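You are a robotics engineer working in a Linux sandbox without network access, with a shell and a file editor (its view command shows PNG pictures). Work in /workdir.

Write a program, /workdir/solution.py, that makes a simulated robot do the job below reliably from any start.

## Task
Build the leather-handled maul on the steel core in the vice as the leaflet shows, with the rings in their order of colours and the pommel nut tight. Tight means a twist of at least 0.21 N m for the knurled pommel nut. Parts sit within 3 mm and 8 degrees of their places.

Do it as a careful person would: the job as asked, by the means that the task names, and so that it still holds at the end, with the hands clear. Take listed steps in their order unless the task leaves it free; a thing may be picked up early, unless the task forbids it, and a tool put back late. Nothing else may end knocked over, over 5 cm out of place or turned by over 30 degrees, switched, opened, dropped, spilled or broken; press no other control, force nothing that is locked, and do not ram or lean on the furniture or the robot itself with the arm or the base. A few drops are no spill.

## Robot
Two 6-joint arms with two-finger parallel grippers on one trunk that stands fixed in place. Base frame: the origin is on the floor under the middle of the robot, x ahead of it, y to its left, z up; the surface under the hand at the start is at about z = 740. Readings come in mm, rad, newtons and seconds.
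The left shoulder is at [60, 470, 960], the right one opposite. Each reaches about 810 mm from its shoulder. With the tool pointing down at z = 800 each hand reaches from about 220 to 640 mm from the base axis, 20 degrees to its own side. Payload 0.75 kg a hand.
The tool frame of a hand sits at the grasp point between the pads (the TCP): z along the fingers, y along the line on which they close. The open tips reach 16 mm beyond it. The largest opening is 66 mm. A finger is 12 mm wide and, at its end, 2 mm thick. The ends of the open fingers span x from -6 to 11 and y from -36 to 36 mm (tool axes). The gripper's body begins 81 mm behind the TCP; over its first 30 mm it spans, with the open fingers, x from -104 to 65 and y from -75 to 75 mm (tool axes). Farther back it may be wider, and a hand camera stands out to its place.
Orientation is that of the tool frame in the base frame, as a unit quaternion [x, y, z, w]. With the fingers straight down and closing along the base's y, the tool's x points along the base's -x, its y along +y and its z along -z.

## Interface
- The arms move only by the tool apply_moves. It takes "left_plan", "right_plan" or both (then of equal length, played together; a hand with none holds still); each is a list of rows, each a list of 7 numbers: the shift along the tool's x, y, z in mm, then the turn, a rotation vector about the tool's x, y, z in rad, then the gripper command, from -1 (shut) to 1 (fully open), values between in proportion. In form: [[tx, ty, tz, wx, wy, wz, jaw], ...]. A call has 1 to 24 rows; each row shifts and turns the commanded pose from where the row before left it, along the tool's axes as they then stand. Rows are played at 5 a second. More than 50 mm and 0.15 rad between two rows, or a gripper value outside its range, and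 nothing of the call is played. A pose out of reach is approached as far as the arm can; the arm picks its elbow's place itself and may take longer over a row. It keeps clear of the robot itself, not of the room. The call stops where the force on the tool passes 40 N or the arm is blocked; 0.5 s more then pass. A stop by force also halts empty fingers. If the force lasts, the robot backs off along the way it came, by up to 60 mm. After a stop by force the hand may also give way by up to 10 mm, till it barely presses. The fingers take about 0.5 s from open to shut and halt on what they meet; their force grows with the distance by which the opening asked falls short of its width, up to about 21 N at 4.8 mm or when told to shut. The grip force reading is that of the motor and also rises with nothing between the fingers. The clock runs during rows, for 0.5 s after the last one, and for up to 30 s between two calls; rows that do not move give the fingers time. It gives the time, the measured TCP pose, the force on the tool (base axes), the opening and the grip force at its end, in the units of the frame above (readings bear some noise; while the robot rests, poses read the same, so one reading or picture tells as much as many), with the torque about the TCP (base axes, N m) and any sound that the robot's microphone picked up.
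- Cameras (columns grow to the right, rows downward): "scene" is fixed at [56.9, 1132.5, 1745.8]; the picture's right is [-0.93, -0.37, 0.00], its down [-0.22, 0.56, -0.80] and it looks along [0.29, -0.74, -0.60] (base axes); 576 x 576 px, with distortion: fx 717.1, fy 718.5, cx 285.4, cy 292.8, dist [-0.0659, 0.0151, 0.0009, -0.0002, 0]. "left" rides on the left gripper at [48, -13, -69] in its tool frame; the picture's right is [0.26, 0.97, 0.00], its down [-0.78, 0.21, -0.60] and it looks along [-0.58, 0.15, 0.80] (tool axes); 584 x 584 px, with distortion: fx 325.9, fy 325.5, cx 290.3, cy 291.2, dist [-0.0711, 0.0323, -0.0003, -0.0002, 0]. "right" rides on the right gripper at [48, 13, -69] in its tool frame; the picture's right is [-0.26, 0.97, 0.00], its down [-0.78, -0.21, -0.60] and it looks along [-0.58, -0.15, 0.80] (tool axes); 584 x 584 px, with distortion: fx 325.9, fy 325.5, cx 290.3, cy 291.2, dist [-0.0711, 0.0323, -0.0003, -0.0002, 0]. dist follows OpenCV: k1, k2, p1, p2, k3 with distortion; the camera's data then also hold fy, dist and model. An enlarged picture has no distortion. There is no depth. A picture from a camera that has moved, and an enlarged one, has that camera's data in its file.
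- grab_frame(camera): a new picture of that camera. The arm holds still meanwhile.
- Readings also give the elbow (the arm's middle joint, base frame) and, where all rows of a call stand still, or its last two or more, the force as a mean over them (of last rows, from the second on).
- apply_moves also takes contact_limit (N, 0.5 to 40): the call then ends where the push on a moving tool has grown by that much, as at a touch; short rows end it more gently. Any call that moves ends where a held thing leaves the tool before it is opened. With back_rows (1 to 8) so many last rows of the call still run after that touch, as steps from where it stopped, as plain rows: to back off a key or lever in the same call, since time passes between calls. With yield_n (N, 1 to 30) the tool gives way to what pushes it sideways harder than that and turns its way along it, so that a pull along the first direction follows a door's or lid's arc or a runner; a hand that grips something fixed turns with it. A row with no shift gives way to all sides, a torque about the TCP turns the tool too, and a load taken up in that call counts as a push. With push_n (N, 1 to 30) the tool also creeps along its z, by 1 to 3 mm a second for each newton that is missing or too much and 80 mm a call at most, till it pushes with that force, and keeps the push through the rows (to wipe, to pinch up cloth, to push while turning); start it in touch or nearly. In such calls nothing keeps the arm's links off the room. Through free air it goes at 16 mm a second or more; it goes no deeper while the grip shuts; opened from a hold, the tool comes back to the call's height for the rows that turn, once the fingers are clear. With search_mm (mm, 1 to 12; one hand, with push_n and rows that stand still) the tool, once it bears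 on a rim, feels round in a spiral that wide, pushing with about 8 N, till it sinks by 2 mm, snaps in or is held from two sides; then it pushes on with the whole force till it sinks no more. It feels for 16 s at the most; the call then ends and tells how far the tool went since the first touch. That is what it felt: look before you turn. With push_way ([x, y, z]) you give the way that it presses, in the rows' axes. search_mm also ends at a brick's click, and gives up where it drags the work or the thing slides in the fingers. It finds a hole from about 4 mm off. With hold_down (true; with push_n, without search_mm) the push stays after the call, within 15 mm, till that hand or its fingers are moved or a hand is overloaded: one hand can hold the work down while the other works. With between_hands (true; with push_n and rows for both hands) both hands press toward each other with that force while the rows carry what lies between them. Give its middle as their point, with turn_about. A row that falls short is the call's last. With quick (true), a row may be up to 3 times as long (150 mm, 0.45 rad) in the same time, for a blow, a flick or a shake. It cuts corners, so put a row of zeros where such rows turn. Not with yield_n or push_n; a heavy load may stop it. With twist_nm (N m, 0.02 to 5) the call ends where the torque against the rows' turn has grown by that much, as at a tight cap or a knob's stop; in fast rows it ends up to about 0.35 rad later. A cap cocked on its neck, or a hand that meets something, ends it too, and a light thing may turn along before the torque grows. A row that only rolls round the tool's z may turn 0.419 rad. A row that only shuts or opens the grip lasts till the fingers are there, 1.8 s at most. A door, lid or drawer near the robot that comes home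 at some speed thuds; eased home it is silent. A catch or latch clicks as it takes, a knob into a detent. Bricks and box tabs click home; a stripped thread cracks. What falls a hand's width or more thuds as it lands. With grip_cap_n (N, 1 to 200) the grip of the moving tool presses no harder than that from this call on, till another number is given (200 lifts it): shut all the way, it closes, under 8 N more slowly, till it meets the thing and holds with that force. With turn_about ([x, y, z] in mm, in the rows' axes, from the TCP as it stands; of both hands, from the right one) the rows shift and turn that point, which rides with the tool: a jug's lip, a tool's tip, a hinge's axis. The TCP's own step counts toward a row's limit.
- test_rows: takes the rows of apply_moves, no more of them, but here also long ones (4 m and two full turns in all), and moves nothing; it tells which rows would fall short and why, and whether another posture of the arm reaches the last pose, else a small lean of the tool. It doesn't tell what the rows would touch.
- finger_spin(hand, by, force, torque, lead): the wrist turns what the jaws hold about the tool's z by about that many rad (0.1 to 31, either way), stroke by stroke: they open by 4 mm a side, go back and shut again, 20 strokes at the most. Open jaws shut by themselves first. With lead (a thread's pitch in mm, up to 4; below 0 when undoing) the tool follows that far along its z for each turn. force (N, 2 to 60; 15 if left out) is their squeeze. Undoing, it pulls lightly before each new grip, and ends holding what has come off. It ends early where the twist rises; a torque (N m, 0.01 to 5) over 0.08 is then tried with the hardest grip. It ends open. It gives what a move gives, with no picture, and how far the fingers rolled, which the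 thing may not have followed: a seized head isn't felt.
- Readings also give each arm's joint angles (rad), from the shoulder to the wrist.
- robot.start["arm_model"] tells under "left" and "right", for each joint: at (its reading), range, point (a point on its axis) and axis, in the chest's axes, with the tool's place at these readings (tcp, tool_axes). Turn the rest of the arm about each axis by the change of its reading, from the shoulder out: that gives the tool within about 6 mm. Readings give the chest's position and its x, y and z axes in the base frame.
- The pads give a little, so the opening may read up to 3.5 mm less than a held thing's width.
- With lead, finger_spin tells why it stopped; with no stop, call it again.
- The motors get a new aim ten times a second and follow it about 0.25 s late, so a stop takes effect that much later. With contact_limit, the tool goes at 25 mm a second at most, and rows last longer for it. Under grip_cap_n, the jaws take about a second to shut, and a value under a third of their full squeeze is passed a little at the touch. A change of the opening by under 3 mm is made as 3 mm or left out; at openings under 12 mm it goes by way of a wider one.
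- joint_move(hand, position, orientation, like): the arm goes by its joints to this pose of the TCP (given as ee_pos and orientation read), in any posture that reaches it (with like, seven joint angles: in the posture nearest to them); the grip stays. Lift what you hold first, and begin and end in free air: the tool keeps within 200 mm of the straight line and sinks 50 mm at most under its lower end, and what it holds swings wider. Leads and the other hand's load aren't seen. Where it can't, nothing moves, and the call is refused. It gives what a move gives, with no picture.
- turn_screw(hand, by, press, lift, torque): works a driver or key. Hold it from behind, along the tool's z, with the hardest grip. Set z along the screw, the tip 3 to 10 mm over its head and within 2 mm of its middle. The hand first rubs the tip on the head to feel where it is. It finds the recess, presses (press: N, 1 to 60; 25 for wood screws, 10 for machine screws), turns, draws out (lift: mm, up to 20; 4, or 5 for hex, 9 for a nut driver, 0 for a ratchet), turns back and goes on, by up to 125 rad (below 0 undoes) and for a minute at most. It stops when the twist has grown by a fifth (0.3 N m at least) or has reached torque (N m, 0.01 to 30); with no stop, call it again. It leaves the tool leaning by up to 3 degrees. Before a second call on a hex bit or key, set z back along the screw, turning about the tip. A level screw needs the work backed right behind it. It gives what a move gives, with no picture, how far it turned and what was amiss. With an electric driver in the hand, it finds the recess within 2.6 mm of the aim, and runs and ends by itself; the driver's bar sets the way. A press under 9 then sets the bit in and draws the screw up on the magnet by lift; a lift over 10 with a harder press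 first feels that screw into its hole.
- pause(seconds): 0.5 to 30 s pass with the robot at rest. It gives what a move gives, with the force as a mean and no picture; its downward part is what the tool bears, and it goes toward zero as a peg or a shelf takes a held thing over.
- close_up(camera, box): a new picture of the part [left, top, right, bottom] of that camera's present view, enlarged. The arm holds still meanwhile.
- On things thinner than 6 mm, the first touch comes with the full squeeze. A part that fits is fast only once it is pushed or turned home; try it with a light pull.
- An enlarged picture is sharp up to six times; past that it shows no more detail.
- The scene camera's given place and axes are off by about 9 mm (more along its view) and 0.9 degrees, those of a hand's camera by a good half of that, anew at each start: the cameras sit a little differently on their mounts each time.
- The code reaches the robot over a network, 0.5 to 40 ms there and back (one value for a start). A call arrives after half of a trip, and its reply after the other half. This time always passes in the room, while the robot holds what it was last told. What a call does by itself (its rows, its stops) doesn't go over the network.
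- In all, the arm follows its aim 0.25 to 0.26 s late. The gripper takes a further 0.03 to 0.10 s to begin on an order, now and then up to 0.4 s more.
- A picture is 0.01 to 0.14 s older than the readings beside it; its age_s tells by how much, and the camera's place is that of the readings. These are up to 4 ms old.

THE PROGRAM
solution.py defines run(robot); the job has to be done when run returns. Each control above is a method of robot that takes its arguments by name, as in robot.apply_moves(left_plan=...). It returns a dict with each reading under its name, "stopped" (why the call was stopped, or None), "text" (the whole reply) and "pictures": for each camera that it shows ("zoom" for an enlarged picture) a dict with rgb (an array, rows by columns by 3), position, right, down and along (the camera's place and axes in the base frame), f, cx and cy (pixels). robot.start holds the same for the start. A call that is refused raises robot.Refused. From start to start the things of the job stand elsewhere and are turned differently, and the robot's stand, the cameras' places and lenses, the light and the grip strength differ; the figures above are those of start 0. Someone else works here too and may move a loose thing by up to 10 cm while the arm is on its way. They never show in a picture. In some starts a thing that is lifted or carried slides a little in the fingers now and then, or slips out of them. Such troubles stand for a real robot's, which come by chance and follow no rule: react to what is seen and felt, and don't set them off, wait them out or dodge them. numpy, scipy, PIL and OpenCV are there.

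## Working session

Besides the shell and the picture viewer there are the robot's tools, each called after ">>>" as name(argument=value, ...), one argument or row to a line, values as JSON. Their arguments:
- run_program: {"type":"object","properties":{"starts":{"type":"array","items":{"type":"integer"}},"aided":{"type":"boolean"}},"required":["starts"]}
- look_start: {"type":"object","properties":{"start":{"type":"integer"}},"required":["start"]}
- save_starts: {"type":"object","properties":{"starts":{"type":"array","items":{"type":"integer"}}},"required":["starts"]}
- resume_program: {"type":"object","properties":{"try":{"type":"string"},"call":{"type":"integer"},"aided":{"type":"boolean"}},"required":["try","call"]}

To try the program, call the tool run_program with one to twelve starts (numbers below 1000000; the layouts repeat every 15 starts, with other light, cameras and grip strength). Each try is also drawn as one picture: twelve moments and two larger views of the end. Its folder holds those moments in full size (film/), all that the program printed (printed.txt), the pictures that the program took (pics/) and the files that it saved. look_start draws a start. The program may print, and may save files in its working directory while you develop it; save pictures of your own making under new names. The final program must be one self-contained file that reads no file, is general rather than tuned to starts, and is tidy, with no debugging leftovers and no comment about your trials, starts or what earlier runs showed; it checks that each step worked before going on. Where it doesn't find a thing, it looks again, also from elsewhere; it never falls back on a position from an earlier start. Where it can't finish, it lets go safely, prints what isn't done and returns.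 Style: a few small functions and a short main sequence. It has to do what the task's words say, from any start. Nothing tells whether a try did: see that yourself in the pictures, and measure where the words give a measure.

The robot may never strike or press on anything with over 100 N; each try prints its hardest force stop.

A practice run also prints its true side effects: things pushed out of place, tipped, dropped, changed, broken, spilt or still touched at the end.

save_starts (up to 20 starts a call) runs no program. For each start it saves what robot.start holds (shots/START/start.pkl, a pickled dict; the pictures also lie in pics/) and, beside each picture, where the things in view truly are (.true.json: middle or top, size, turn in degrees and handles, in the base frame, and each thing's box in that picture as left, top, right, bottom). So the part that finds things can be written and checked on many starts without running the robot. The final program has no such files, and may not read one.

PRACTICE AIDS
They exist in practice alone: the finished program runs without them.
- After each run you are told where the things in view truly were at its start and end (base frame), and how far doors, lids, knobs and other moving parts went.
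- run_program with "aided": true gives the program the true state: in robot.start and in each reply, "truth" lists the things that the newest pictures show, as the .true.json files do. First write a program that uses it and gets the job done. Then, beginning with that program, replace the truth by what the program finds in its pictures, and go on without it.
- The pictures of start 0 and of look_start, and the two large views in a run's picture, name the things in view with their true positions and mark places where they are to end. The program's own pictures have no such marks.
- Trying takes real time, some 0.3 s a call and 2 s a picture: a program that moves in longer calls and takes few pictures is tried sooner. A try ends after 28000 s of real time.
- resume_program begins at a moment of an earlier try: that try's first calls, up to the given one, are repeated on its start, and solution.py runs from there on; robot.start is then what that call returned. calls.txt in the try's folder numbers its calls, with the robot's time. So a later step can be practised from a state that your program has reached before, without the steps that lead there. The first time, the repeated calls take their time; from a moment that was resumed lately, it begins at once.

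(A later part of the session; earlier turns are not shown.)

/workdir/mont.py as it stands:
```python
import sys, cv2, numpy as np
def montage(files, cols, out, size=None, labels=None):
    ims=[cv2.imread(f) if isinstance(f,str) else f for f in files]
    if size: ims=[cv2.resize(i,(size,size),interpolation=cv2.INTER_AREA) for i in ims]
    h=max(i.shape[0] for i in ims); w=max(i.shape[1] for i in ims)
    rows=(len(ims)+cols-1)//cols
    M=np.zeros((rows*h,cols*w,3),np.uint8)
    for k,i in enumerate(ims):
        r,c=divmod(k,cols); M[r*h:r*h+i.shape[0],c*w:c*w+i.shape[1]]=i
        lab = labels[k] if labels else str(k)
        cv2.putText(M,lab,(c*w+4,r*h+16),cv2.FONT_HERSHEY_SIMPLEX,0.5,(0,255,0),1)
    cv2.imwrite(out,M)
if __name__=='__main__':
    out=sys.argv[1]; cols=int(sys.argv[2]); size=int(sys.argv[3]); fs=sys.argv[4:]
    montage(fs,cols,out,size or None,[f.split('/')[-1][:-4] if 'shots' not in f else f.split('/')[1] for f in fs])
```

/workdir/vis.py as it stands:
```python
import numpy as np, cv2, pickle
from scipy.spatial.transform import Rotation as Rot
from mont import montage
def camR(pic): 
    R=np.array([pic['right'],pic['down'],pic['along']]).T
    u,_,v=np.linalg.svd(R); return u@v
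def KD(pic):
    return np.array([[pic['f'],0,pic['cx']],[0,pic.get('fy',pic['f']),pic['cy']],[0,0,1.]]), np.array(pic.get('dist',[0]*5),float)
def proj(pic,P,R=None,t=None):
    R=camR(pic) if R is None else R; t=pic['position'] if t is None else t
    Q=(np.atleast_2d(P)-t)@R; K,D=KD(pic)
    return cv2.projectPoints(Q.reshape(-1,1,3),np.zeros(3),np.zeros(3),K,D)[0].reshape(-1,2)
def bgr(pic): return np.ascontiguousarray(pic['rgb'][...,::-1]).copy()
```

```bash
mkdir -p /workdir/src; cd /workdir; cat > src/a_head.py <<'EOF'
"""Builds the leather-handled maul on the steel core in the vice. Lengths in mm, angles in rad."""
from collections import namedtuple

import cv2
import numpy as np
from scipy.ndimage import map_coordinates
from scipy.optimize import least_squares
from scipy.spatial.transform import Rotation

BENCH = 740.0
UP = np.array([0.0, 0.0, 1.0])
BORE = 5.4

# A part is round: its colour class, radius, height, the radius of its top and the height of its wall.
Shape = namedtuple("Shape", "colour radius height top wall")
SHAPES = {
    "washer": Shape("brass", 24.0, 9.0, 23.0, 8.0),
    "head": Shape("pale", 27.0, 70.0, 25.0, 68.0),
    "ferrule": Shape("brass", 22.0, 16.0, 14.0, 7.0),
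    "brown ring": Shape("brown", 14.5, 14.0, 14.5, 14.0),
    "black ring": Shape("black", 16.0, 14.0, 16.0, 14.0),
    "teal ring": Shape("teal", 17.0, 14.0, 17.0, 14.0),
    "red ring": Shape("red", 17.5, 14.0, 17.5, 14.0),
    "butt ring": Shape("pale", 18.0, 10.0, 16.5, 8.5),
    "nut": Shape("brass", 15.0, 23.0, 8.0, 17.0),
}
LEAFLET = ["washer", "head", "ferrule", "brown ring", "black ring", "teal ring", "red ring",
           "teal ring", "black ring", "brown ring", "butt ring", "nut"]


def turn(vector):
    return Rotation.from_rotvec(vector).as_matrix()


def unit(vector):
    return vector / np.linalg.norm(vector, axis=-1, keepdims=True)


def circle(radius, height, count=24, start=0.0, end=2 * np.pi):
    angle = start + (np.arange(count) + 0.5) / count * (end - start)
    return np.c_[radius * np.cos(angle), radius * np.sin(angle), np.full(count, float(height))]


EOF
cat > src/b_view.py <<'EOF'
# ---------------------------------------------------------------- pictures

class View:
    """A picture with its lens and the camera's place (origin, axes)."""

    def __init__(self, picture):
        self.rgb = picture["rgb"].astype(np.float32)
        self.focal = np.array([picture["f"], picture.get("fy", picture["f"])])
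        self.centre = np.array([picture["cx"], picture["cy"]])
        self.dist = np.array(picture.get("dist", np.zeros(5)), float)
        self.origin = np.array(picture["position"], float)
        self.axes = Rotation.from_matrix(np.c_[picture["right"], picture["down"], picture["along"]]).as_matrix()

    def pixels(self, points):
        local = (points - self.origin) @ self.axes
        flat = np.clip(local[..., :2] / np.maximum(local[..., 2:], 1.0), -3, 3)
        x, y, (k1, k2, p1, p2, _) = flat[..., :1], flat[..., 1:], self.dist
        r2 = x * x + y * y
        bent = flat * (1 + k1 * r2 + k2 * r2 * r2 + 2 * (p1 * y + p2 * x)) + r2 * [p2, p1]
        return bent * self.focal + self.centre

    def on_plane(self, pixels, height):
        lens = np.array([[self.focal[0], 0, self.centre[0]], [0, self.focal[1], self.centre[1]], [0, 0, 1]])
        flat = cv2.undistortPoints(np.asarray(pixels, float).reshape(-1, 1, 2), lens, self.dist).reshape(-1, 2)
        rays = np.c_[flat, np.ones(len(flat))] @ self.axes.T
        return self.origin + rays * (height - self.origin[2]) / np.minimum(rays[:, 2:], -1e-3)

    def scale(self, point):
        """Pixels to a millimetre at this point."""
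        return self.focal[0] / max((point - self.origin) @ self.axes[:, 2], 30.0)

    def sample(self, image, points):
        return map_coordinates(image, np.moveaxis(self.pixels(points), -1, 0)[::-1], order=1, cval=np.nan)

    def colours(self):
        """One mask for each colour class, judged against the wood of the bench."""
        red, green, blue = np.log(cv2.GaussianBlur(self.rgb, (0, 0), 0.8) + 4).transpose(2, 0, 1)
        tint = np.dstack([red - green, blue - green, green])
        wood = (abs(tint[..., 0] - 0.33) < 0.22) & (abs(tint[..., 1] + 0.38) < 0.25)
        usual = np.median(tint[wood], axis=0) if wood.any() else np.array([0.31, -0.35, 4.4])
        wood &= (abs(tint - usual)[..., :2] < 0.15).all(2)
        weight = cv2.blur(wood.astype(np.float32), (151, 151))[..., None]
        local = (cv2.blur(tint * wood[..., None], (151, 151)) + 0.03 * usual) / (weight + 0.03)
        red, blue, light = (tint - local).transpose(2, 0, 1)
        grey = (red < -0.1) & (red > -0.5) & (blue > 0.05)
        masks = {"brass": (red + blue < -0.28) & (blue < 0.05), "pale": grey & (light > -0.35),
                 "black": (red > -0.5) & (red < 0.05) & (blue > 0.1) & (light < -0.35),
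                 "brown": (red > 0.18) & (red - blue > 0.33) & (blue < 0.02), "red": (red > 0.45) & (blue >= 0.02),
                 "teal": (red < -0.7) & (blue > 0.2), "green": (red < -0.5) & (blue > 0) & (light < 0.1)}
        return {name: mask.astype(np.float32) for name, mask in masks.items()}


def facing(view, places, points):
    """The points round each place, with their x pointing away from the camera."""
    away = unit((places - view.origin) * [1, 1, 0])[:, None]
    return places[:, None] + points[:, :1] * away + points[:, 1:2] * np.cross(UP, away) + points[:, 2:] * UP


def likeness(view, masks, kind, places):
    """How much it looks as if that part stood at each of the places: 0 to 1."""
    shape = SHAPES[kind]

    def mean(image, points, unseen):
        return np.nan_to_num(view.sample(image, facing(view, places, points)), nan=unseen).mean(1)

    face = circle((BORE + shape.top) / 2, shape.height)
    edge = circle(shape.radius - 1.5, shape.wall)
    around = np.r_[circle(shape.radius + 2, shape.wall, 10, -1.9, 1.9), circle(shape.radius + 2, 0, 10, 1.3, 5.0),
                   circle(shape.top + 6, shape.height, 4, -0.7, 0.7)]
    mask = masks[shape.colour]
    score = mean(mask, np.r_[face, edge], 0) * (1 - mean(mask, around, 0.5))
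    bright = np.log(view.rgb.max(2) + 6)
    rim = np.nan_to_num(view.sample(bright, facing(view, places, circle(BORE + 2.5, shape.height, 12))))
    dark = np.percentile(rim, 25, axis=1) - mean(bright, circle(BORE / 2, shape.height, 6), 9)
    return score if kind == "nut" else score * np.clip(dark / 0.35, 0, 1)


def find_parts(view, kinds=SHAPES):
    """The parts that stand on the bench in this picture, as (score, kind, foot), best first."""
    masks, found = view.colours(), []
    for kind in kinds:
        shape = SHAPES[kind]
        size = view.scale(view.on_plane([np.array(view.rgb.shape[1::-1]) / 2], BENCH)[0])
        step, width = max(1, int(1.5 * size)), max(5, int(20 * size))
        rows, columns = np.nonzero(cv2.blur(masks[shape.colour], (width, width))[::step, ::step] > 0.3)
        if not len(rows):
            continue
        places = view.on_plane(np.c_[columns, rows] * step, BENCH + shape.height) - shape.height * UP
        places = places[(abs(places[:, 0] - 460) < 310) & (abs(places[:, 1]) < 620)]
        places = places[np.nan_to_num(view.sample(masks[shape.colour], facing(
            view, places, circle(shape.radius + 9, shape.height / 2, 8)))).mean(1) < 0.6]
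        scores = likeness(view, masks, kind, places)
        while len(scores) and scores.max() > 0.4:
            best = places[scores.argmax()]
            found.append((scores.max(), kind, best))
            scores[np.linalg.norm(places - best, axis=1) < 25] = 0
    kept = []
    for score, kind, foot in sorted(found, key=lambda entry: -entry[0] + 0.3 * (entry[1] == "nut")):
        top = view.pixels(foot + SHAPES[kind].height * UP)
        if all(np.linalg.norm(top - view.pixels(other + SHAPES[name].height * UP)) > 20 * view.scale(foot)
               for _, name, other in kept):
            kept.append((score, kind, foot))
    return kept


EOF
cat > tdet.py <<'EOF'
import sys,pickle,json,time
exec(open('src/a_head.py').read()+open('src/b_view.py').read())
from mont import montage
from cores import things
def kind(t):
    n=t['name']; s=int(t['size'][0])
    if 'handle' in n: return {29:'brown',32:'black',34:'teal',35:'red'}[s]+' ring'
    return {'washer':'washer','head':'head','ferrule':'ferrule','ring':'butt ring','nut':'nut'}.get(n.split()[-1])
COL=dict(brass=(0,255,255),pale=(255,255,255),black=(90,90,90),brown=(0,90,200),red=(0,0,255),teal=(255,255,0),green=(0,160,0))
def labels(v):
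    im=np.zeros(v.rgb.shape,np.uint8)
    for k,m in v.colours().items(): im[m>0]=COL[k]
    return im
if __name__=='__main__':
  bad=[];tot=0;t0=time.time()
  for s in range(55):
    d=pickle.load(open(f'shots/{s}/start.pkl','rb'))
    for c in sys.argv[1:]:
        v=View(d['pictures'][c]); F=find_parts(v); T=[t for t in json.load(open(f'shots/{s}/pics/000_{c}.true.json'))['things'] if kind(t) and 'box' in t]; used=set(); out=[]
        for sc,k,p in F:
            u=v.pixels(p+SHAPES[k].height*UP); m=[i for i,t in enumerate(T) if t['box'][0]<=u[0]<=t['box'][2] and t['box'][1]<=u[1]<=t['box'][3] and kind(t)==k]
            if m: used.add(m[0]); tot+=1
            else: out.append(f'FALSE {k} {sc:.2f} {u.round()}')
        if c=='scene': out+=['miss '+kind(t) for i,t in enumerate(T) if i not in used]
        if out: print(s,c,out)
  print(tot,time.time()-t0)
EOF
python tdet.py scene left right
```

```text
0 scene ['FALSE butt ring 0.47 [273. 357.]', 'FALSE head 0.43 [205. 296.]', 'FALSE head 0.43 [346. 212.]', 'FALSE head 0.41 [370. 181.]', 'FALSE head 0.40 [144. 384.]']
0 right ['FALSE head 0.43 [331. 362.]', 'FALSE nut 0.52 [346. 364.]']
1 scene ['FALSE head 0.52 [234. 283.]', 'FALSE head 0.46 [216. 304.]', 'FALSE head 0.46 [299. 368.]', 'FALSE head 0.43 [509. 337.]', 'FALSE black ring 0.42 [510. 351.]', 'FALSE black ring 0.41 [403. 212.]', 'FALSE head 0.40 [326. 358.]']
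1 left ['FALSE head 0.54 [225. 230.]', 'FALSE head 0.45 [191. 211.]', 'FALSE nut 0.52 [128. 341.]', 'FALSE nut 0.47 [ 44. 124.]']
1 right ['FALSE teal ring 0.53 [228. 293.]', 'FALSE head 0.49 [230. 254.]', 'FALSE head 0.48 [172. 294.]', 'FALSE head 0.46 [403. 347.]', 'FALSE head 0.44 [452. 335.]', 'FALSE nut 0.57 [405. 358.]']
2 scene ['FALSE black ring 0.63 [372. 203.]', 'FALSE head 0.51 [260. 175.]', 'FALSE black ring 0.47 [353. 205.]', 'FALSE head 0.45 [321. 155.]', 'FALSE head 0.44 [321. 165.]', 'FALSE butt ring 0.42 [361. 415.]']
2 left ['FALSE butt ring 0.48 [205. 249.]', 'FALSE head 0.43 [134. 346.]', 'FALSE head 0.40 [187. 351.]', 'FALSE nut 0.50 [132. 356.]']
2 right ['FALSE head 0.47 [324. 372.]', 'FALSE head 0.44 [133. 275.]', 'FALSE head 0.43 [157. 282.]', 'FALSE head 0.43 [351. 361.]', 'FALSE head 0.41 [376. 355.]', 'FALSE nut 0.52 [339. 374.]']
3 scene ['FALSE head 0.57 [167. 344.]', 'FALSE butt ring 0.47 [256. 391.]', 'FALSE head 0.46 [340. 292.]', 'FALSE head 0.44 [153. 367.]', 'FALSE black ring 0.44 [275. 400.]', 'FALSE black ring 0.43 [359. 262.]', 'FALSE black ring 0.42 [419. 352.]', 'FALSE head 0.42 [160. 357.]', 'FALSE head 0.42 [432. 361.]', 'FALSE head 0.41 [ 84. 455.]']
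3 left ['FALSE head 0.58 [132. 325.]', 'FALSE head 0.58 [153. 328.]', 'FALSE butt ring 0.55 [190. 223.]', 'FALSE nut 0.57 [133. 336.]', 'FALSE nut 0.50 [ 48. 182.]']
3 right ['FALSE butt ring 0.52 [437. 197.]', 'FALSE head 0.48 [191. 252.]', 'FALSE head 0.41 [385. 330.]', 'FALSE nut 0.51 [389. 340.]', 'FALSE nut 0.47 [488.  70.]']
4 scene ['FALSE head 0.54 [381. 494.]', 'FALSE butt ring 0.49 [271. 343.]', 'FALSE head 0.46 [161. 266.]', 'FALSE head 0.46 [287. 336.]', 'FALSE head 0.45 [458. 366.]', 'FALSE head 0.43 [446. 355.]', 'FALSE head 0.41 [421. 340.]', 'FALSE head 0.41 [391. 317.]', 'FALSE nut 0.43 [397. 397.]']
4 left ['FALSE head 0.51 [124. 262.]']
4 right ['FALSE butt ring 0.51 [366. 229.]', 'FALSE head 0.41 [330. 353.]', 'FALSE nut 0.55 [287. 377.]', 'FALSE nut 0.40 [260. 316.]']
5 scene ['FALSE teal ring 0.73 [456. 541.]', 'FALSE head 0.58 [391. 542.]', 'FALSE head 0.53 [416. 364.]', 'FALSE head 0.46 [ 96. 335.]', 'FALSE head 0.45 [375. 342.]', 'FALSE head 0.44 [373. 552.]', 'FALSE butt ring 0.43 [267. 370.]', 'FALSE butt ring 0.42 [108. 314.]', 'FALSE head 0.42 [ 94. 227.]', 'FALSE head 0.41 [337. 320.]', 'FALSE nut 0.50 [409. 344.]']
5 left ['FALSE butt ring 0.44 [176. 207.]']
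5 right ['FALSE butt ring 0.66 [242. 343.]', 'FALSE head 0.49 [157. 266.]', 'FALSE head 0.41 [415. 278.]', 'FALSE nut 0.50 [339. 365.]', 'FALSE nut 0.43 [500.  77.]']
6 scene ['FALSE head 0.40 [217. 275.]', 'FALSE nut 0.40 [338. 285.]']
6 right ['FALSE nut 0.69 [577. 205.]', 'FALSE nut 0.55 [337. 360.]']
7 scene ['FALSE head 0.52 [403. 487.]', 'FALSE butt ring 0.52 [337. 344.]', 'FALSE head 0.51 [462. 366.]', 'FALSE head 0.50 [493. 394.]', 'FALSE head 0.47 [436. 341.]', 'FALSE black ring 0.46 [195. 253.]', 'FALSE head 0.43 [414. 499.]', 'FALSE head 0.42 [483. 382.]', 'FALSE head 0.40 [398. 299.]', 'miss teal ring', 'miss black ring']
7 right ['FALSE head 0.47 [323. 347.]', 'FALSE butt ring 0.47 [380. 228.]', 'FALSE nut 0.51 [288. 367.]']
8 scene ['FALSE butt ring 0.52 [250. 300.]', 'FALSE black ring 0.48 [406. 172.]', 'FALSE black ring 0.46 [355. 257.]', 'FALSE head 0.44 [343. 131.]', 'FALSE head 0.43 [388. 184.]', 'FALSE black ring 0.42 [418. 170.]', 'FALSE head 0.41 [142. 282.]', 'FALSE head 0.40 [294. 199.]', 'FALSE head 0.40 [147. 266.]', 'miss brown ring', 'miss black ring']
8 left ['FALSE butt ring 0.55 [184. 252.]']
8 right ['FALSE head 0.47 [365. 358.]', 'FALSE head 0.46 [350. 366.]', 'FALSE head 0.43 [448. 336.]', 'FALSE head 0.43 [411. 347.]', 'FALSE nut 0.59 [365. 369.]']
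9 scene ['FALSE teal ring 0.75 [477. 545.]', 'FALSE head 0.69 [344. 219.]', 'FALSE head 0.57 [495. 396.]', 'FALSE head 0.51 [415. 538.]', 'FALSE head 0.51 [355. 223.]', 'FALSE head 0.47 [294. 206.]', 'FALSE head 0.43 [466. 363.]', 'FALSE black ring 0.43 [282. 328.]', 'FALSE head 0.43 [485. 382.]', 'FALSE butt ring 0.42 [351. 351.]', 'FALSE head 0.42 [459. 351.]', 'FALSE butt ring 0.42 [428. 532.]', 'FALSE black ring 0.42 [264. 467.]', 'FALSE black ring 0.41 [265. 257.]', 'FALSE butt ring 0.40 [360. 231.]', 'FALSE head 0.40 [440. 332.]']
9 left ['FALSE butt ring 0.42 [ 66. 196.]']
9 right ['FALSE head 0.59 [540. 346.]', 'FALSE head 0.46 [353. 356.]', 'FALSE head 0.44 [339. 360.]', 'FALSE head 0.42 [385. 344.]', 'FALSE head 0.40 [414. 334.]', 'FALSE nut 0.59 [339. 372.]']
10 scene ['FALSE head 0.58 [405. 459.]', 'FALSE teal ring 0.47 [445. 462.]', 'FALSE head 0.46 [393. 464.]', 'FALSE head 0.45 [293. 215.]', 'FALSE head 0.43 [419. 316.]', 'miss black ring', 'miss red ring', 'miss teal ring']
10 left ['FALSE nut 0.52 [ 34. 163.]']
10 right ['FALSE butt ring 0.51 [373. 250.]', 'FALSE head 0.45 [322. 377.]', 'FALSE head 0.42 [406. 352.]', 'FALSE head 0.40 [136. 284.]']
11 scene ['FALSE head 0.53 [ 89. 118.]', 'FALSE head 0.52 [467. 373.]', 'FALSE black ring 0.52 [106. 279.]', 'FALSE head 0.50 [162. 131.]', 'FALSE head 0.50 [176. 131.]', 'FALSE black ring 0.48 [ 16. 236.]', 'FALSE butt ring 0.45 [270. 368.]', 'FALSE head 0.44 [153. 121.]', 'FALSE head 0.42 [167. 122.]', 'FALSE nut 0.49 [457. 356.]']
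11 left ['FALSE washer 0.71 [157. 300.]']
11 right ['FALSE head 0.47 [297. 353.]', 'FALSE head 0.45 [282. 360.]', 'FALSE butt ring 0.44 [331. 238.]', 'FALSE head 0.41 [ 93. 276.]', 'FALSE nut 0.52 [297. 363.]']
12 scene ['FALSE head 0.51 [399. 443.]', 'FALSE head 0.48 [467. 324.]', 'FALSE butt ring 0.43 [326. 289.]', 'FALSE head 0.41 [438. 296.]', 'FALSE head 0.41 [431. 287.]', 'FALSE nut 0.57 [464. 306.]']
12 right ['FALSE head 0.49 [498. 148.]']
13 scene ['FALSE butt ring 0.55 [444. 405.]', 'FALSE head 0.52 [226. 290.]', 'FALSE head 0.47 [279. 364.]', 'FALSE black ring 0.43 [296. 370.]', 'FALSE head 0.42 [461. 423.]', 'FALSE head 0.42 [195. 332.]', 'FALSE head 0.41 [212. 310.]']
13 left ['FALSE nut 0.47 [138. 355.]']
13 right ['FALSE head 0.62 [377. 229.]', 'FALSE head 0.43 [336. 223.]', 'FALSE head 0.42 [294. 342.]', 'FALSE nut 0.41 [459. 149.]']
14 scene ['FALSE head 0.60 [266. 201.]', 'FALSE head 0.49 [317. 223.]', 'FALSE head 0.49 [312. 230.]', 'FALSE head 0.47 [269. 193.]', 'FALSE black ring 0.41 [274. 345.]', 'FALSE nut 0.40 [178. 280.]']
14 left ['FALSE black ring 0.43 [378. 376.]', 'FALSE nut 0.43 [117. 341.]']
14 right ['FALSE head 0.61 [ 89. 277.]', 'FALSE butt ring 0.50 [295. 242.]', 'FALSE head 0.48 [152. 315.]', 'FALSE head 0.47 [ 65. 269.]', 'FALSE head 0.43 [270. 340.]', 'FALSE head 0.40 [306. 332.]']
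15 scene ['FALSE butt ring 0.47 [280. 341.]', 'FALSE black ring 0.43 [355. 295.]', 'FALSE head 0.40 [348. 173.]', 'FALSE nut 0.40 [248. 306.]']
15 left ['FALSE head 0.51 [124. 236.]', 'FALSE butt ring 0.49 [189. 235.]']
15 right ['FALSE head 0.61 [451. 155.]', 'FALSE nut 0.58 [576. 215.]']
16 scene ['FALSE head 0.55 [342. 225.]', 'FALSE head 0.50 [171. 284.]', 'FALSE head 0.49 [361. 137.]', 'FALSE black ring 0.43 [334. 248.]', 'FALSE black ring 0.43 [276. 361.]', 'FALSE head 0.42 [158. 308.]', 'FALSE nut 0.41 [173. 265.]']
16 left ['FALSE nut 0.49 [ 8. 88.]']
16 right ['FALSE head 0.55 [232. 258.]', 'FALSE head 0.43 [398. 353.]', 'FALSE butt ring 0.41 [496. 203.]', 'FALSE nut 0.55 [401. 364.]', 'FALSE nut 0.48 [535. 114.]']
17 scene ['FALSE black ring 0.51 [360. 197.]', 'FALSE head 0.50 [161. 287.]', 'FALSE head 0.47 [232. 341.]', 'FALSE black ring 0.47 [382. 198.]', 'FALSE butt ring 0.43 [366. 388.]', 'FALSE head 0.42 [371. 375.]', 'FALSE head 0.41 [259. 181.]', 'FALSE head 0.41 [244. 327.]']
17 left ['FALSE butt ring 0.49 [202. 253.]', 'FALSE head 0.45 [141. 353.]', 'FALSE head 0.45 [182. 351.]', 'FALSE head 0.42 [215. 353.]', 'FALSE nut 0.62 [128. 358.]']
17 right ['FALSE butt ring 0.46 [396. 236.]', 'FALSE head 0.46 [449. 343.]', 'FALSE head 0.44 [387. 350.]', 'FALSE head 0.41 [339. 362.]', 'FALSE head 0.41 [128. 270.]', 'FALSE nut 0.70 [338. 374.]', 'FALSE nut 0.49 [539. 119.]', 'FALSE nut 0.41 [428. 362.]']
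18 scene ['FALSE black ring 0.57 [361. 262.]', 'FALSE head 0.49 [161. 323.]', 'FALSE black ring 0.47 [372. 223.]', 'FALSE head 0.45 [153. 336.]', 'FALSE black ring 0.42 [356. 223.]', 'FALSE head 0.42 [144. 346.]', 'FALSE butt ring 0.42 [238. 383.]', 'FALSE black ring 0.42 [311. 308.]', 'FALSE black ring 0.41 [321. 439.]', 'FALSE head 0.41 [128. 370.]']
18 left ['FALSE head 0.40 [193. 326.]', 'FALSE nut 0.51 [ 57. 178.]']
18 right ['FALSE head 0.41 [434. 319.]', 'FALSE head 0.40 [458. 277.]']
19 scene ['FALSE teal ring 0.74 [416. 553.]', 'FALSE black ring 0.55 [185. 302.]', 'FALSE head 0.53 [342. 547.]', 'FALSE head 0.49 [457. 398.]', 'FALSE head 0.48 [268. 180.]', 'FALSE head 0.48 [421. 367.]', 'FALSE head 0.47 [ 94. 205.]', 'FALSE head 0.45 [443. 388.]', 'FALSE butt ring 0.42 [272. 346.]', 'FALSE head 0.41 [253. 169.]']
19 left ['FALSE head 0.48 [141. 261.]', 'FALSE nut 0.47 [ 44. 222.]']
19 right ['FALSE butt ring 0.56 [421. 209.]', 'FALSE head 0.50 [326. 356.]', 'FALSE head 0.42 [373. 339.]', 'FALSE nut 0.57 [327. 367.]']
20 scene ['FALSE teal ring 0.60 [415. 523.]', 'FALSE head 0.58 [351. 512.]', 'FALSE head 0.53 [370. 508.]', 'FALSE black ring 0.44 [230. 278.]', 'FALSE black ring 0.43 [191. 214.]', 'FALSE head 0.42 [233. 175.]', 'FALSE head 0.41 [228. 184.]', 'FALSE head 0.41 [427. 339.]', 'FALSE nut 0.49 [450. 353.]', 'miss head']
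20 left ['FALSE butt ring 0.52 [185. 211.]', 'FALSE butt ring 0.44 [162. 278.]', 'FALSE head 0.41 [164. 310.]', 'FALSE nut 0.47 [  8. 256.]']
20 right ['FALSE butt ring 0.50 [388. 241.]', 'FALSE head 0.43 [332. 349.]', 'FALSE head 0.40 [381. 335.]', 'FALSE nut 0.59 [334. 361.]', 'FALSE nut 0.48 [499.  55.]']
21 scene ['FALSE head 0.53 [328. 241.]', 'FALSE head 0.53 [354. 224.]', 'FALSE head 0.46 [194. 296.]', 'FALSE head 0.44 [205. 278.]', 'FALSE black ring 0.43 [288. 330.]', 'FALSE head 0.43 [167. 337.]', 'FALSE head 0.42 [149. 363.]', 'FALSE head 0.41 [198. 288.]', 'FALSE butt ring 0.40 [292. 314.]', 'miss red ring']
21 left ['FALSE nut 0.60 [  9. 141.]']
21 right ['FALSE butt ring 0.46 [423. 221.]', 'FALSE nut 0.60 [340. 360.]']
22 scene ['FALSE head 0.53 [405. 512.]', 'FALSE head 0.53 [463. 378.]', 'FALSE butt ring 0.53 [133. 316.]', 'FALSE head 0.51 [292. 341.]', 'FALSE head 0.47 [164. 144.]', 'FALSE head 0.44 [425. 347.]', 'FALSE head 0.43 [393. 320.]', 'FALSE head 0.43 [451. 365.]', 'FALSE butt ring 0.43 [278. 346.]', 'FALSE teal ring 0.42 [462. 514.]', 'miss teal ring']
22 left ['FALSE head 0.47 [183. 252.]']
22 right ['FALSE head 0.54 [365. 221.]', 'FALSE head 0.42 [397. 325.]', 'FALSE nut 0.59 [273. 368.]']
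23 scene ['FALSE head 0.45 [425. 250.]', 'FALSE head 0.42 [139. 367.]', 'FALSE head 0.41 [322. 246.]', 'FALSE head 0.40 [156. 342.]', 'FALSE black ring 0.40 [281. 341.]', 'FALSE nut 0.41 [216. 362.]']
23 left ['FALSE head 0.55 [142. 348.]', 'FALSE head 0.55 [184. 251.]', 'FALSE head 0.45 [206. 359.]', 'FALSE head 0.42 [174. 350.]', 'FALSE black ring 0.41 [191. 236.]']
23 right ['FALSE head 0.43 [441. 339.]', 'FALSE nut 0.56 [358. 372.]']
24 scene ['FALSE black ring 0.59 [416. 282.]', 'FALSE head 0.51 [257. 176.]', 'FALSE head 0.50 [259. 220.]', 'FALSE black ring 0.44 [268. 268.]', 'FALSE head 0.44 [212. 330.]', 'FALSE head 0.40 [347. 314.]']
24 left ['FALSE head 0.52 [137. 239.]']
24 right ['FALSE teal ring 0.75 [302. 264.]', 'FALSE head 0.44 [395. 170.]', 'FALSE teal ring 0.40 [375. 244.]']
25 scene ['FALSE head 0.54 [392. 458.]', 'FALSE butt ring 0.46 [319. 326.]', 'FALSE black ring 0.45 [205. 206.]', 'FALSE head 0.43 [406. 312.]', 'FALSE head 0.42 [280. 224.]', 'FALSE black ring 0.41 [282. 254.]', 'FALSE nut 0.50 [427. 321.]', 'miss black ring']
25 left ['FALSE butt ring 0.52 [107. 225.]', 'FALSE head 0.45 [388. 402.]', 'FALSE nut 0.48 [32. 81.]', 'FALSE nut 0.48 [ 51. 111.]', 'FALSE nut 0.47 [ 65. 170.]']
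25 right ['FALSE butt ring 0.51 [357. 234.]', 'FALSE head 0.45 [305. 359.]', 'FALSE head 0.45 [292. 367.]', 'FALSE head 0.42 [353. 347.]', 'FALSE head 0.40 [388. 337.]']
26 scene ['FALSE head 0.49 [314. 136.]', 'FALSE head 0.48 [503. 375.]', 'FALSE head 0.48 [254. 130.]', 'FALSE black ring 0.45 [177. 426.]', 'FALSE black ring 0.45 [250. 283.]', 'FALSE head 0.45 [321. 144.]', 'FALSE head 0.43 [464. 337.]', 'FALSE head 0.40 [137. 141.]', 'FALSE nut 0.59 [363. 322.]', 'FALSE nut 0.55 [255. 293.]', 'FALSE nut 0.52 [498. 352.]', 'miss washer', 'miss ferrule', 'miss black ring']
26 left ['FALSE butt ring 0.73 [147. 301.]', 'FALSE ferrule 0.43 [257. 242.]', 'FALSE nut 0.57 [151. 289.]']
26 right ['FALSE head 0.60 [134. 260.]', 'FALSE head 0.57 [365. 209.]', 'FALSE head 0.44 [319. 339.]', 'FALSE head 0.43 [123. 244.]', 'FALSE head 0.42 [331. 208.]', 'FALSE nut 0.48 [525. 149.]']
27 scene ['FALSE washer 0.91 [171. 336.]', 'FALSE head 0.62 [288. 171.]', 'FALSE head 0.49 [149. 277.]', 'FALSE butt ring 0.48 [376. 434.]', 'FALSE black ring 0.48 [278. 166.]', 'FALSE black ring 0.45 [367. 191.]', 'FALSE head 0.45 [164. 253.]', 'FALSE head 0.45 [290. 245.]', 'FALSE butt ring 0.44 [293. 137.]', 'FALSE head 0.43 [301. 171.]', 'FALSE head 0.42 [381. 419.]', 'FALSE head 0.40 [299. 129.]', 'FALSE nut 0.55 [166. 235.]', 'miss ferrule']
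27 left ['FALSE washer 0.88 [241. 300.]', 'FALSE head 0.46 [235. 245.]', 'FALSE butt ring 0.41 [203. 237.]', 'FALSE nut 0.51 [123. 343.]']
27 right ['FALSE head 0.53 [493. 154.]']
28 scene ['FALSE head 0.59 [364. 519.]', 'FALSE teal ring 0.55 [428. 524.]', 'FALSE black ring 0.49 [468. 528.]', 'FALSE butt ring 0.48 [272. 171.]', 'FALSE butt ring 0.47 [304. 341.]', 'FALSE black ring 0.46 [215. 265.]', 'FALSE head 0.46 [447. 390.]', 'FALSE head 0.42 [417. 361.]', 'FALSE head 0.41 [221. 153.]', 'FALSE nut 0.47 [441. 375.]', 'miss teal ring']
28 left ['FALSE washer 0.90 [204. 290.]', 'FALSE head 0.40 [143. 241.]']
28 right ['FALSE head 0.63 [149. 264.]', 'FALSE teal ring 0.59 [ 96. 310.]', 'FALSE head 0.47 [296. 343.]', 'FALSE butt ring 0.45 [379. 228.]', 'FALSE head 0.43 [131. 265.]', 'FALSE head 0.41 [426. 330.]', 'FALSE nut 0.49 [466. 170.]']
29 scene ['FALSE head 0.62 [286. 153.]', 'FALSE butt ring 0.53 [455. 564.]', 'FALSE black ring 0.53 [222. 276.]', 'FALSE head 0.44 [279. 144.]', 'FALSE head 0.44 [454. 336.]', 'FALSE nut 0.55 [484. 356.]']
29 right ['FALSE head 0.53 [425. 248.]', 'FALSE head 0.52 [159. 307.]', 'FALSE butt ring 0.44 [321. 238.]', 'FALSE head 0.42 [100. 276.]', 'FALSE nut 0.55 [288. 346.]']
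30 scene ['FALSE head 0.59 [357. 286.]', 'FALSE head 0.52 [373. 282.]', 'FALSE head 0.46 [195. 330.]', 'FALSE head 0.45 [207. 311.]', 'FALSE head 0.42 [178. 351.]', 'FALSE head 0.41 [130. 402.]', 'FALSE black ring 0.41 [371. 225.]', 'FALSE nut 0.41 [210. 296.]']
30 left ['FALSE head 0.59 [144. 233.]', 'FALSE butt ring 0.44 [194. 236.]']
30 right ['FALSE head 0.48 [347. 354.]', 'FALSE head 0.40 [394. 339.]', 'FALSE nut 0.63 [349. 366.]', 'FALSE nut 0.46 [435. 349.]']
31 scene ['FALSE head 0.50 [318. 255.]', 'FALSE butt ring 0.46 [244. 358.]', 'FALSE head 0.46 [429. 252.]', 'FALSE head 0.44 [143. 324.]', 'FALSE head 0.44 [108. 374.]', 'FALSE head 0.43 [154. 303.]', 'FALSE head 0.42 [ 87. 403.]']
31 left ['FALSE head 0.54 [135. 266.]', 'FALSE butt ring 0.48 [229. 232.]', 'FALSE nut 0.54 [131. 344.]']
31 right ['FALSE head 0.48 [390. 357.]', 'FALSE nut 0.57 [406. 360.]', 'FALSE nut 0.47 [548. 105.]']
32 scene ['FALSE head 0.45 [227. 347.]', 'FALSE head 0.43 [311. 275.]', 'FALSE black ring 0.41 [243. 352.]', 'FALSE head 0.40 [143. 319.]', 'miss brown ring']
32 right ['FALSE head 0.52 [336. 365.]', 'FALSE head 0.44 [349. 358.]', 'FALSE nut 0.58 [350. 369.]', 'FALSE nut 0.48 [551. 117.]']
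33 scene ['FALSE butt ring 0.47 [245. 363.]', 'FALSE head 0.46 [192. 294.]', 'FALSE head 0.45 [171. 314.]', 'FALSE head 0.40 [150. 334.]', 'FALSE nut 0.48 [197. 278.]']
33 right ['FALSE head 0.51 [145. 308.]', 'FALSE head 0.46 [207. 256.]', 'FALSE butt ring 0.45 [462. 190.]', 'FALSE head 0.44 [404. 334.]', 'FALSE head 0.41 [199. 240.]', 'FALSE nut 0.48 [516.  71.]']
34 scene ['FALSE head 0.42 [273. 321.]', 'FALSE head 0.40 [221. 215.]', 'FALSE head 0.40 [212. 230.]', 'FALSE nut 0.43 [225. 198.]']
34 right ['FALSE teal ring 0.64 [171. 306.]', 'FALSE head 0.52 [176. 263.]', 'FALSE head 0.48 [329. 352.]', 'FALSE nut 0.63 [329. 363.]', 'FALSE nut 0.45 [418. 344.]']
35 scene ['FALSE teal ring 0.77 [432. 548.]', 'FALSE head 0.67 [318. 202.]', 'FALSE head 0.57 [331. 212.]', 'FALSE head 0.55 [267. 198.]', 'FALSE head 0.52 [363. 536.]', 'FALSE head 0.51 [463. 363.]', 'FALSE black ring 0.50 [260. 318.]', 'FALSE head 0.49 [380. 530.]', 'FALSE head 0.45 [430. 328.]', 'FALSE head 0.44 [206. 255.]', 'FALSE nut 0.49 [457. 349.]']
35 left ['FALSE butt ring 0.55 [156. 210.]', 'FALSE head 0.45 [152. 310.]']
35 right ['FALSE teal ring 0.76 [100. 285.]', 'FALSE head 0.54 [170. 236.]', 'FALSE butt ring 0.52 [426. 211.]', 'FALSE head 0.47 [162. 218.]', 'FALSE head 0.44 [411. 321.]', 'FALSE head 0.44 [361. 336.]', 'FALSE head 0.43 [346. 344.]', 'FALSE nut 0.60 [362. 347.]']
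36 scene ['FALSE nut 0.56 [307. 308.]', 'FALSE nut 0.51 [318. 312.]', 'FALSE nut 0.50 [292. 307.]', 'FALSE nut 0.45 [283. 324.]', 'FALSE nut 0.44 [281. 342.]', 'FALSE nut 0.42 [302. 345.]', 'FALSE nut 0.40 [313. 325.]', 'miss brown ring', 'miss black ring', 'miss red ring', 'miss black ring', 'miss butt ring']
36 left ['FALSE butt ring 0.50 [310. 281.]', 'FALSE nut 0.43 [ 70. 186.]']
36 right ['FALSE head 0.52 [384. 222.]', 'FALSE head 0.48 [297. 353.]', 'FALSE head 0.45 [310. 346.]', 'FALSE head 0.44 [343. 219.]', 'FALSE head 0.43 [348. 337.]', 'FALSE head 0.41 [416. 332.]']
37 scene ['FALSE head 0.52 [259. 195.]', 'FALSE head 0.47 [258. 188.]', 'FALSE head 0.44 [377. 423.]', 'FALSE black ring 0.44 [196. 196.]', 'FALSE head 0.41 [366. 429.]', 'FALSE nut 0.46 [419. 321.]', 'miss washer', 'miss head', 'miss brown ring']
37 right ['FALSE head 0.54 [448. 252.]', 'FALSE butt ring 0.47 [367. 220.]', 'FALSE head 0.43 [277. 350.]', 'FALSE nut 0.54 [280. 360.]']
38 scene ['FALSE head 0.48 [176. 276.]', 'FALSE head 0.46 [384. 314.]', 'FALSE black ring 0.46 [340. 223.]', 'FALSE head 0.45 [388. 326.]', 'FALSE head 0.44 [370. 191.]', 'FALSE butt ring 0.44 [253. 325.]', 'FALSE head 0.42 [146. 320.]', 'FALSE head 0.42 [161. 297.]', 'FALSE black ring 0.41 [347. 233.]', 'FALSE nut 0.40 [205. 350.]']
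38 left ['FALSE washer 0.87 [227. 295.]', 'FALSE head 0.44 [122. 349.]', 'FALSE head 0.43 [192. 253.]']
38 right ['FALSE head 0.41 [403. 346.]', 'FALSE nut 0.59 [356. 370.]']
39 scene ['FALSE head 0.46 [378. 292.]', 'FALSE black ring 0.45 [277. 226.]', 'FALSE head 0.43 [160. 313.]', 'FALSE head 0.42 [368. 287.]', 'FALSE head 0.42 [128. 356.]']
39 left ['FALSE butt ring 0.47 [109. 216.]']
39 right ['FALSE head 0.41 [328. 364.]', 'FALSE nut 0.57 [331. 374.]', 'FALSE nut 0.46 [476. 101.]']
40 scene ['FALSE teal ring 0.77 [394. 548.]', 'FALSE head 0.56 [324. 542.]', 'FALSE head 0.49 [388. 358.]', 'FALSE black ring 0.49 [440. 551.]', 'FALSE head 0.46 [417. 387.]', 'FALSE head 0.45 [345. 307.]', 'FALSE head 0.45 [382. 347.]', 'FALSE head 0.43 [408. 374.]', 'FALSE butt ring 0.42 [258. 363.]', 'FALSE head 0.41 [425. 375.]', 'FALSE head 0.41 [363. 331.]', 'miss teal ring', 'miss teal ring']
40 left ['FALSE head 0.48 [139. 349.]', 'FALSE butt ring 0.41 [ 94. 216.]', 'FALSE black ring 0.41 [396. 387.]', 'FALSE nut 0.49 [17. 76.]']
40 right ['FALSE head 0.53 [293. 381.]', 'FALSE head 0.47 [392. 348.]', 'FALSE butt ring 0.46 [357. 243.]', 'FALSE head 0.45 [306. 373.]', 'FALSE head 0.41 [356. 359.]']
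41 scene ['FALSE washer 0.85 [216. 324.]', 'FALSE head 0.56 [223. 283.]', 'FALSE head 0.48 [213. 291.]', 'FALSE head 0.46 [218. 242.]', 'FALSE butt ring 0.45 [361. 185.]', 'FALSE black ring 0.41 [318. 165.]', 'FALSE nut 0.54 [224. 225.]', 'miss ferrule']
41 right ['FALSE head 0.42 [322. 337.]', 'FALSE butt ring 0.42 [368. 206.]', 'FALSE nut 0.63 [415. 261.]', 'FALSE nut 0.49 [550. 121.]']
42 scene ['FALSE head 0.55 [450. 513.]', 'FALSE head 0.50 [435. 517.]', 'FALSE head 0.49 [339. 358.]', 'FALSE head 0.45 [453. 351.]', 'FALSE nut 0.51 [482. 359.]']
42 left ['FALSE nut 0.41 [164. 249.]']
42 right ['FALSE head 0.55 [495. 170.]', 'FALSE head 0.53 [493. 150.]']
43 scene ['FALSE washer 0.87 [234. 324.]', 'FALSE head 0.53 [276. 309.]', 'FALSE head 0.48 [346. 237.]', 'FALSE black ring 0.45 [333. 256.]', 'FALSE head 0.42 [320. 184.]', 'FALSE butt ring 0.42 [351. 214.]', 'miss ferrule', 'miss red ring']
43 right ['FALSE head 0.46 [295. 343.]', 'FALSE head 0.40 [343. 333.]', 'FALSE nut 0.66 [438. 262.]', 'FALSE nut 0.47 [499. 142.]']
44 scene ['FALSE head 0.55 [400. 472.]', 'FALSE head 0.45 [402. 332.]', 'FALSE black ring 0.44 [253. 286.]', 'FALSE head 0.40 [324. 353.]', 'FALSE nut 0.45 [408. 405.]', 'FALSE nut 0.43 [426. 346.]', 'miss teal ring']
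44 right ['FALSE butt ring 0.48 [309. 241.]', 'FALSE head 0.48 [ 98. 277.]', 'FALSE nut 0.57 [279. 351.]']
45 scene ['FALSE black ring 0.48 [522. 465.]', 'FALSE head 0.46 [317. 278.]', 'FALSE head 0.41 [422. 277.]', 'FALSE black ring 0.40 [500. 478.]', 'FALSE nut 0.48 [448. 291.]']
45 left ['FALSE head 0.51 [135. 269.]']
45 right ['FALSE head 0.58 [449. 146.]', 'FALSE teal ring 0.42 [344. 233.]']
46 scene ['FALSE black ring 0.48 [379. 264.]', 'FALSE head 0.47 [382. 153.]', 'FALSE head 0.42 [323. 166.]', 'FALSE head 0.42 [192. 283.]', 'FALSE head 0.41 [277. 335.]', 'FALSE head 0.41 [338. 158.]', 'FALSE nut 0.42 [204. 246.]']
46 left ['FALSE butt ring 0.46 [225. 235.]', 'FALSE butt ring 0.46 [171. 263.]', 'FALSE head 0.43 [185. 339.]', 'FALSE head 0.41 [151. 338.]']
46 right ['FALSE teal ring 0.46 [232. 297.]', 'FALSE head 0.44 [394. 358.]', 'FALSE head 0.41 [443. 338.]', 'FALSE nut 0.65 [409. 362.]', 'FALSE nut 0.46 [544. 107.]']
47 scene ['FALSE head 0.44 [332. 256.]', 'FALSE head 0.43 [100. 419.]', 'FALSE head 0.42 [160. 333.]', 'FALSE head 0.41 [171. 311.]']
47 left ['FALSE butt ring 0.52 [212. 250.]', 'FALSE nut 0.53 [138. 351.]']
47 right ['FALSE butt ring 0.49 [402. 235.]', 'FALSE head 0.44 [330. 370.]', 'FALSE nut 0.55 [345. 373.]', 'FALSE nut 0.44 [523. 144.]']
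48 scene ['FALSE black ring 0.49 [363. 221.]', 'FALSE head 0.48 [257. 363.]', 'FALSE black ring 0.46 [374. 221.]', 'FALSE head 0.43 [176. 307.]', 'FALSE head 0.43 [280. 351.]', 'FALSE head 0.42 [169. 321.]', 'FALSE butt ring 0.41 [271. 366.]', 'FALSE head 0.41 [343. 378.]', 'FALSE head 0.41 [163. 330.]', 'FALSE nut 0.41 [320. 310.]', 'miss black ring']
48 left ['FALSE butt ring 0.53 [182. 216.]', 'FALSE head 0.42 [121. 324.]', 'FALSE head 0.42 [178. 326.]', 'FALSE nut 0.51 [ 39. 178.]']
48 right ['FALSE teal ring 0.60 [210. 274.]', 'FALSE head 0.50 [220. 228.]', 'FALSE head 0.44 [209. 209.]', 'FALSE butt ring 0.43 [495. 176.]', 'FALSE nut 0.48 [548.  53.]', 'FALSE nut 0.42 [565.  21.]']
49 scene ['FALSE head 0.59 [334. 521.]', 'FALSE butt ring 0.53 [267. 351.]', 'FALSE head 0.47 [406. 367.]', 'FALSE teal ring 0.44 [402. 522.]', 'FALSE head 0.43 [425. 382.]', 'FALSE head 0.42 [360. 316.]', 'FALSE head 0.42 [437. 397.]']
49 left ['FALSE head 0.59 [137. 287.]']
49 right ['FALSE washer 0.82 [253. 330.]', 'FALSE head 0.50 [274. 384.]', 'FALSE head 0.44 [334. 359.]', 'FALSE butt ring 0.42 [369. 235.]', 'FALSE head 0.40 [364. 347.]']
50 scene ['FALSE head 0.51 [412. 381.]', 'FALSE butt ring 0.49 [ 52. 361.]', 'FALSE head 0.45 [365. 343.]', 'FALSE head 0.44 [373. 354.]', 'FALSE head 0.42 [340. 328.]', 'FALSE head 0.41 [315. 306.]', 'FALSE black ring 0.41 [241. 383.]', 'FALSE butt ring 0.40 [363. 569.]', 'miss head']
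50 left ['FALSE head 0.49 [152. 242.]', 'FALSE head 0.41 [170. 306.]']
50 right ['FALSE butt ring 0.67 [236. 342.]', 'FALSE head 0.54 [383. 244.]', 'FALSE nut 0.52 [333. 363.]', 'FALSE nut 0.49 [490.  66.]', 'FALSE nut 0.46 [471.  97.]']
51 scene ['FALSE butt ring 0.49 [274. 330.]', 'FALSE head 0.46 [207. 282.]', 'FALSE head 0.41 [168. 341.]', 'FALSE head 0.41 [198. 299.]', 'miss red ring']
51 left ['FALSE nut 0.42 [ 74. 191.]']
51 right ['FALSE butt ring 0.55 [384. 235.]', 'FALSE nut 0.53 [315. 363.]']
52 scene ['FALSE teal ring 0.99 [438. 540.]', 'FALSE head 0.51 [365. 520.]', 'FALSE head 0.48 [497. 421.]', 'FALSE black ring 0.47 [489. 554.]', 'FALSE head 0.46 [467. 384.]', 'FALSE head 0.44 [342. 345.]', 'FALSE head 0.42 [486. 404.]']
52 right ['FALSE butt ring 0.46 [356. 201.]', 'FALSE head 0.43 [307. 324.]', 'FALSE nut 0.50 [272. 345.]']
53 scene ['FALSE head 0.58 [354. 523.]', 'FALSE black ring 0.50 [ 88. 373.]', 'FALSE head 0.46 [337. 534.]', 'FALSE head 0.45 [351. 339.]', 'FALSE teal ring 0.45 [413. 523.]', 'FALSE nut 0.50 [377. 346.]']
53 left ['FALSE washer 0.89 [223. 301.]', 'FALSE butt ring 0.48 [186. 254.]', 'FALSE nut 0.41 [130. 153.]']
53 right ['FALSE head 0.43 [340. 369.]', 'FALSE nut 0.54 [356. 372.]']
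54 scene ['FALSE teal ring 0.65 [457. 560.]', 'FALSE head 0.56 [395. 547.]', 'FALSE butt ring 0.48 [325. 363.]', 'FALSE head 0.48 [484. 412.]', 'FALSE black ring 0.47 [243. 289.]', 'FALSE head 0.45 [448. 368.]', 'FALSE butt ring 0.44 [380. 549.]', 'FALSE head 0.43 [474. 398.]', 'FALSE head 0.42 [452. 378.]', 'miss teal ring']
54 right ['FALSE head 0.50 [326. 368.]', 'FALSE nut 0.56 [341. 370.]', 'FALSE nut 0.47 [503.  87.]', 'FALSE nut 0.46 [486. 117.]']
1468 121.31417465209961
```

```bash
cd /workdir; python - <<'EOF'
s=open('src/b_view.py').read()
a=s.index("def likeness"); b=s.index("def find_parts")
s=s[:a]+'''def likeness(view, masks, kind, places):
    """How much it looks as if that part stood at each of the places: 0 to 1."""
    shape = SHAPES[kind]

    def seen(image, points, unseen=0.0):
        return np.nan_to_num(view.sample(image, facing(view, places, points)), nan=unseen)

    face = circle((BORE + shape.top) / 2, shape.height)
    edge = circle(shape.radius - 1.5, shape.wall)
    around = np.r_[circle(shape.radius + 2, shape.wall, 10, -1.9, 1.9), circle(shape.radius + 2, 0, 10, 1.3, 5.0),
                   circle(shape.top + 3, shape.height, 4, -0.7, 0.7)]
    mask = masks[shape.colour]
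    score = seen(mask, np.r_[face, edge]).mean(1) * (1 - seen(mask + masks["any"], around, 1).mean(1) / 2)
    if kind == "nut":
        return score * seen(mask, circle(3, shape.height, 6)).mean(1) ** 0.3
    bright = masks["light"]
    rim = np.percentile(seen(bright, circle(BORE + 2, shape.height, 12)), 20, axis=1)
    hole = np.percentile(seen(bright, circle(BORE - 2, shape.height, 8), 9), 80, axis=1)
    return score * np.clip((rim - hole) / 0.35, 0, 1)


'''+s[b:]
s=s.replace('''        return {name: mask.astype(np.float32) for name, mask in masks.items()}''','''        masks["any"] = np.any(list(masks.values()), axis=0)
        masks["light"] = np.log(self.rgb.max(2) + 6)
        return {name: mask.astype(np.float32) for name, mask in masks.items()}''')
open('src/b_view.py','w').write(s)
s=open('tdet.py').read()
s=s[:s.index("if __name__")]+'''if __name__=='__main__':
  S={};ims=[];labs=[];t0=time.time()
  def crop(v,u,lab):
      im=cv2.getRectSubPix(v.rgb[...,::-1].astype(np.uint8),(48,48),tuple(map(float,u))); l=cv2.getRectSubPix(labels(v),(48,48),tuple(map(float,u)))
      ims.append(cv2.resize(np.hstack([im,l]),(192,96))); labs.append(lab)
  for s in range(55):
    d=pickle.load(open(f'shots/{s}/start.pkl','rb'))
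    for c in sys.argv[1:]:
        v=View(d['pictures'][c]); F=find_parts(v); T=[t for t in json.load(open(f'shots/{s}/pics/000_{c}.true.json'))['things'] if kind(t) and 'box' in t]; used=set(); out=[]
        for sc,k,p in F:
            u=v.pixels(p+SHAPES[k].height*UP); m=[i for i,t in enumerate(T) if t['box'][0]<=u[0]<=t['box'][2] and t['box'][1]<=u[1]<=t['box'][3] and kind(t)==k]
            if m and sc>.55: used.add(m[0])
            S.setdefault(k,([],[]))[0 if m else 1].append(sc)
            if not m and sc>.55: crop(v,u,f'{s}{c[0]} F {k[:6]} {sc:.2f}')
        if c=='scene':
            for i,t in enumerate(T):
                if i not in used: crop(v,np.reshape(t['box'],(2,2)).mean(0),f'{s} miss {kind(t)}')
  for k,(a,b) in S.items(): print(k,len(a),np.percentile(a,[2,10,50]).round(2),'false',len(b),np.sort(b)[-4:].round(2))
  print(time.time()-t0,len(ims)); montage(ims[:72],8,'v/a.png',None,labs)
'''
open('tdet.py','w').write(s)
EOF
python tdet.py scene left right
```

```text
Traceback (most recent call last):
  File "/workdir/tdet.py", line 30, in <module>
    if i not in used: crop(v,np.reshape(t['box'],(2,2)).mean(0),f'{s} miss {kind(t)}')
                      ~~~~^^^^^^^^^^^^^^^^^^^^^^^^^^^^^^^^^^^^^^^^^^^^^^^^^^^^^^^^^^^^
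  File "/workdir/tdet.py", line 17, in crop
    im=cv2.getRectSubPix(v.rgb[...,::-1].astype(np.uint8),(48,48),tuple(map(float,u))); l=cv2.getRectSubPix(labels(v),(48,48),tuple(map(float,u)))
                                                                                                            ~~~~~~^^^
  File "/workdir/tdet.py", line 12, in labels
    for k,m in v.colours().items(): im[m>0]=COL[k]
                                            ~~~^^^
KeyError: 'any'
```

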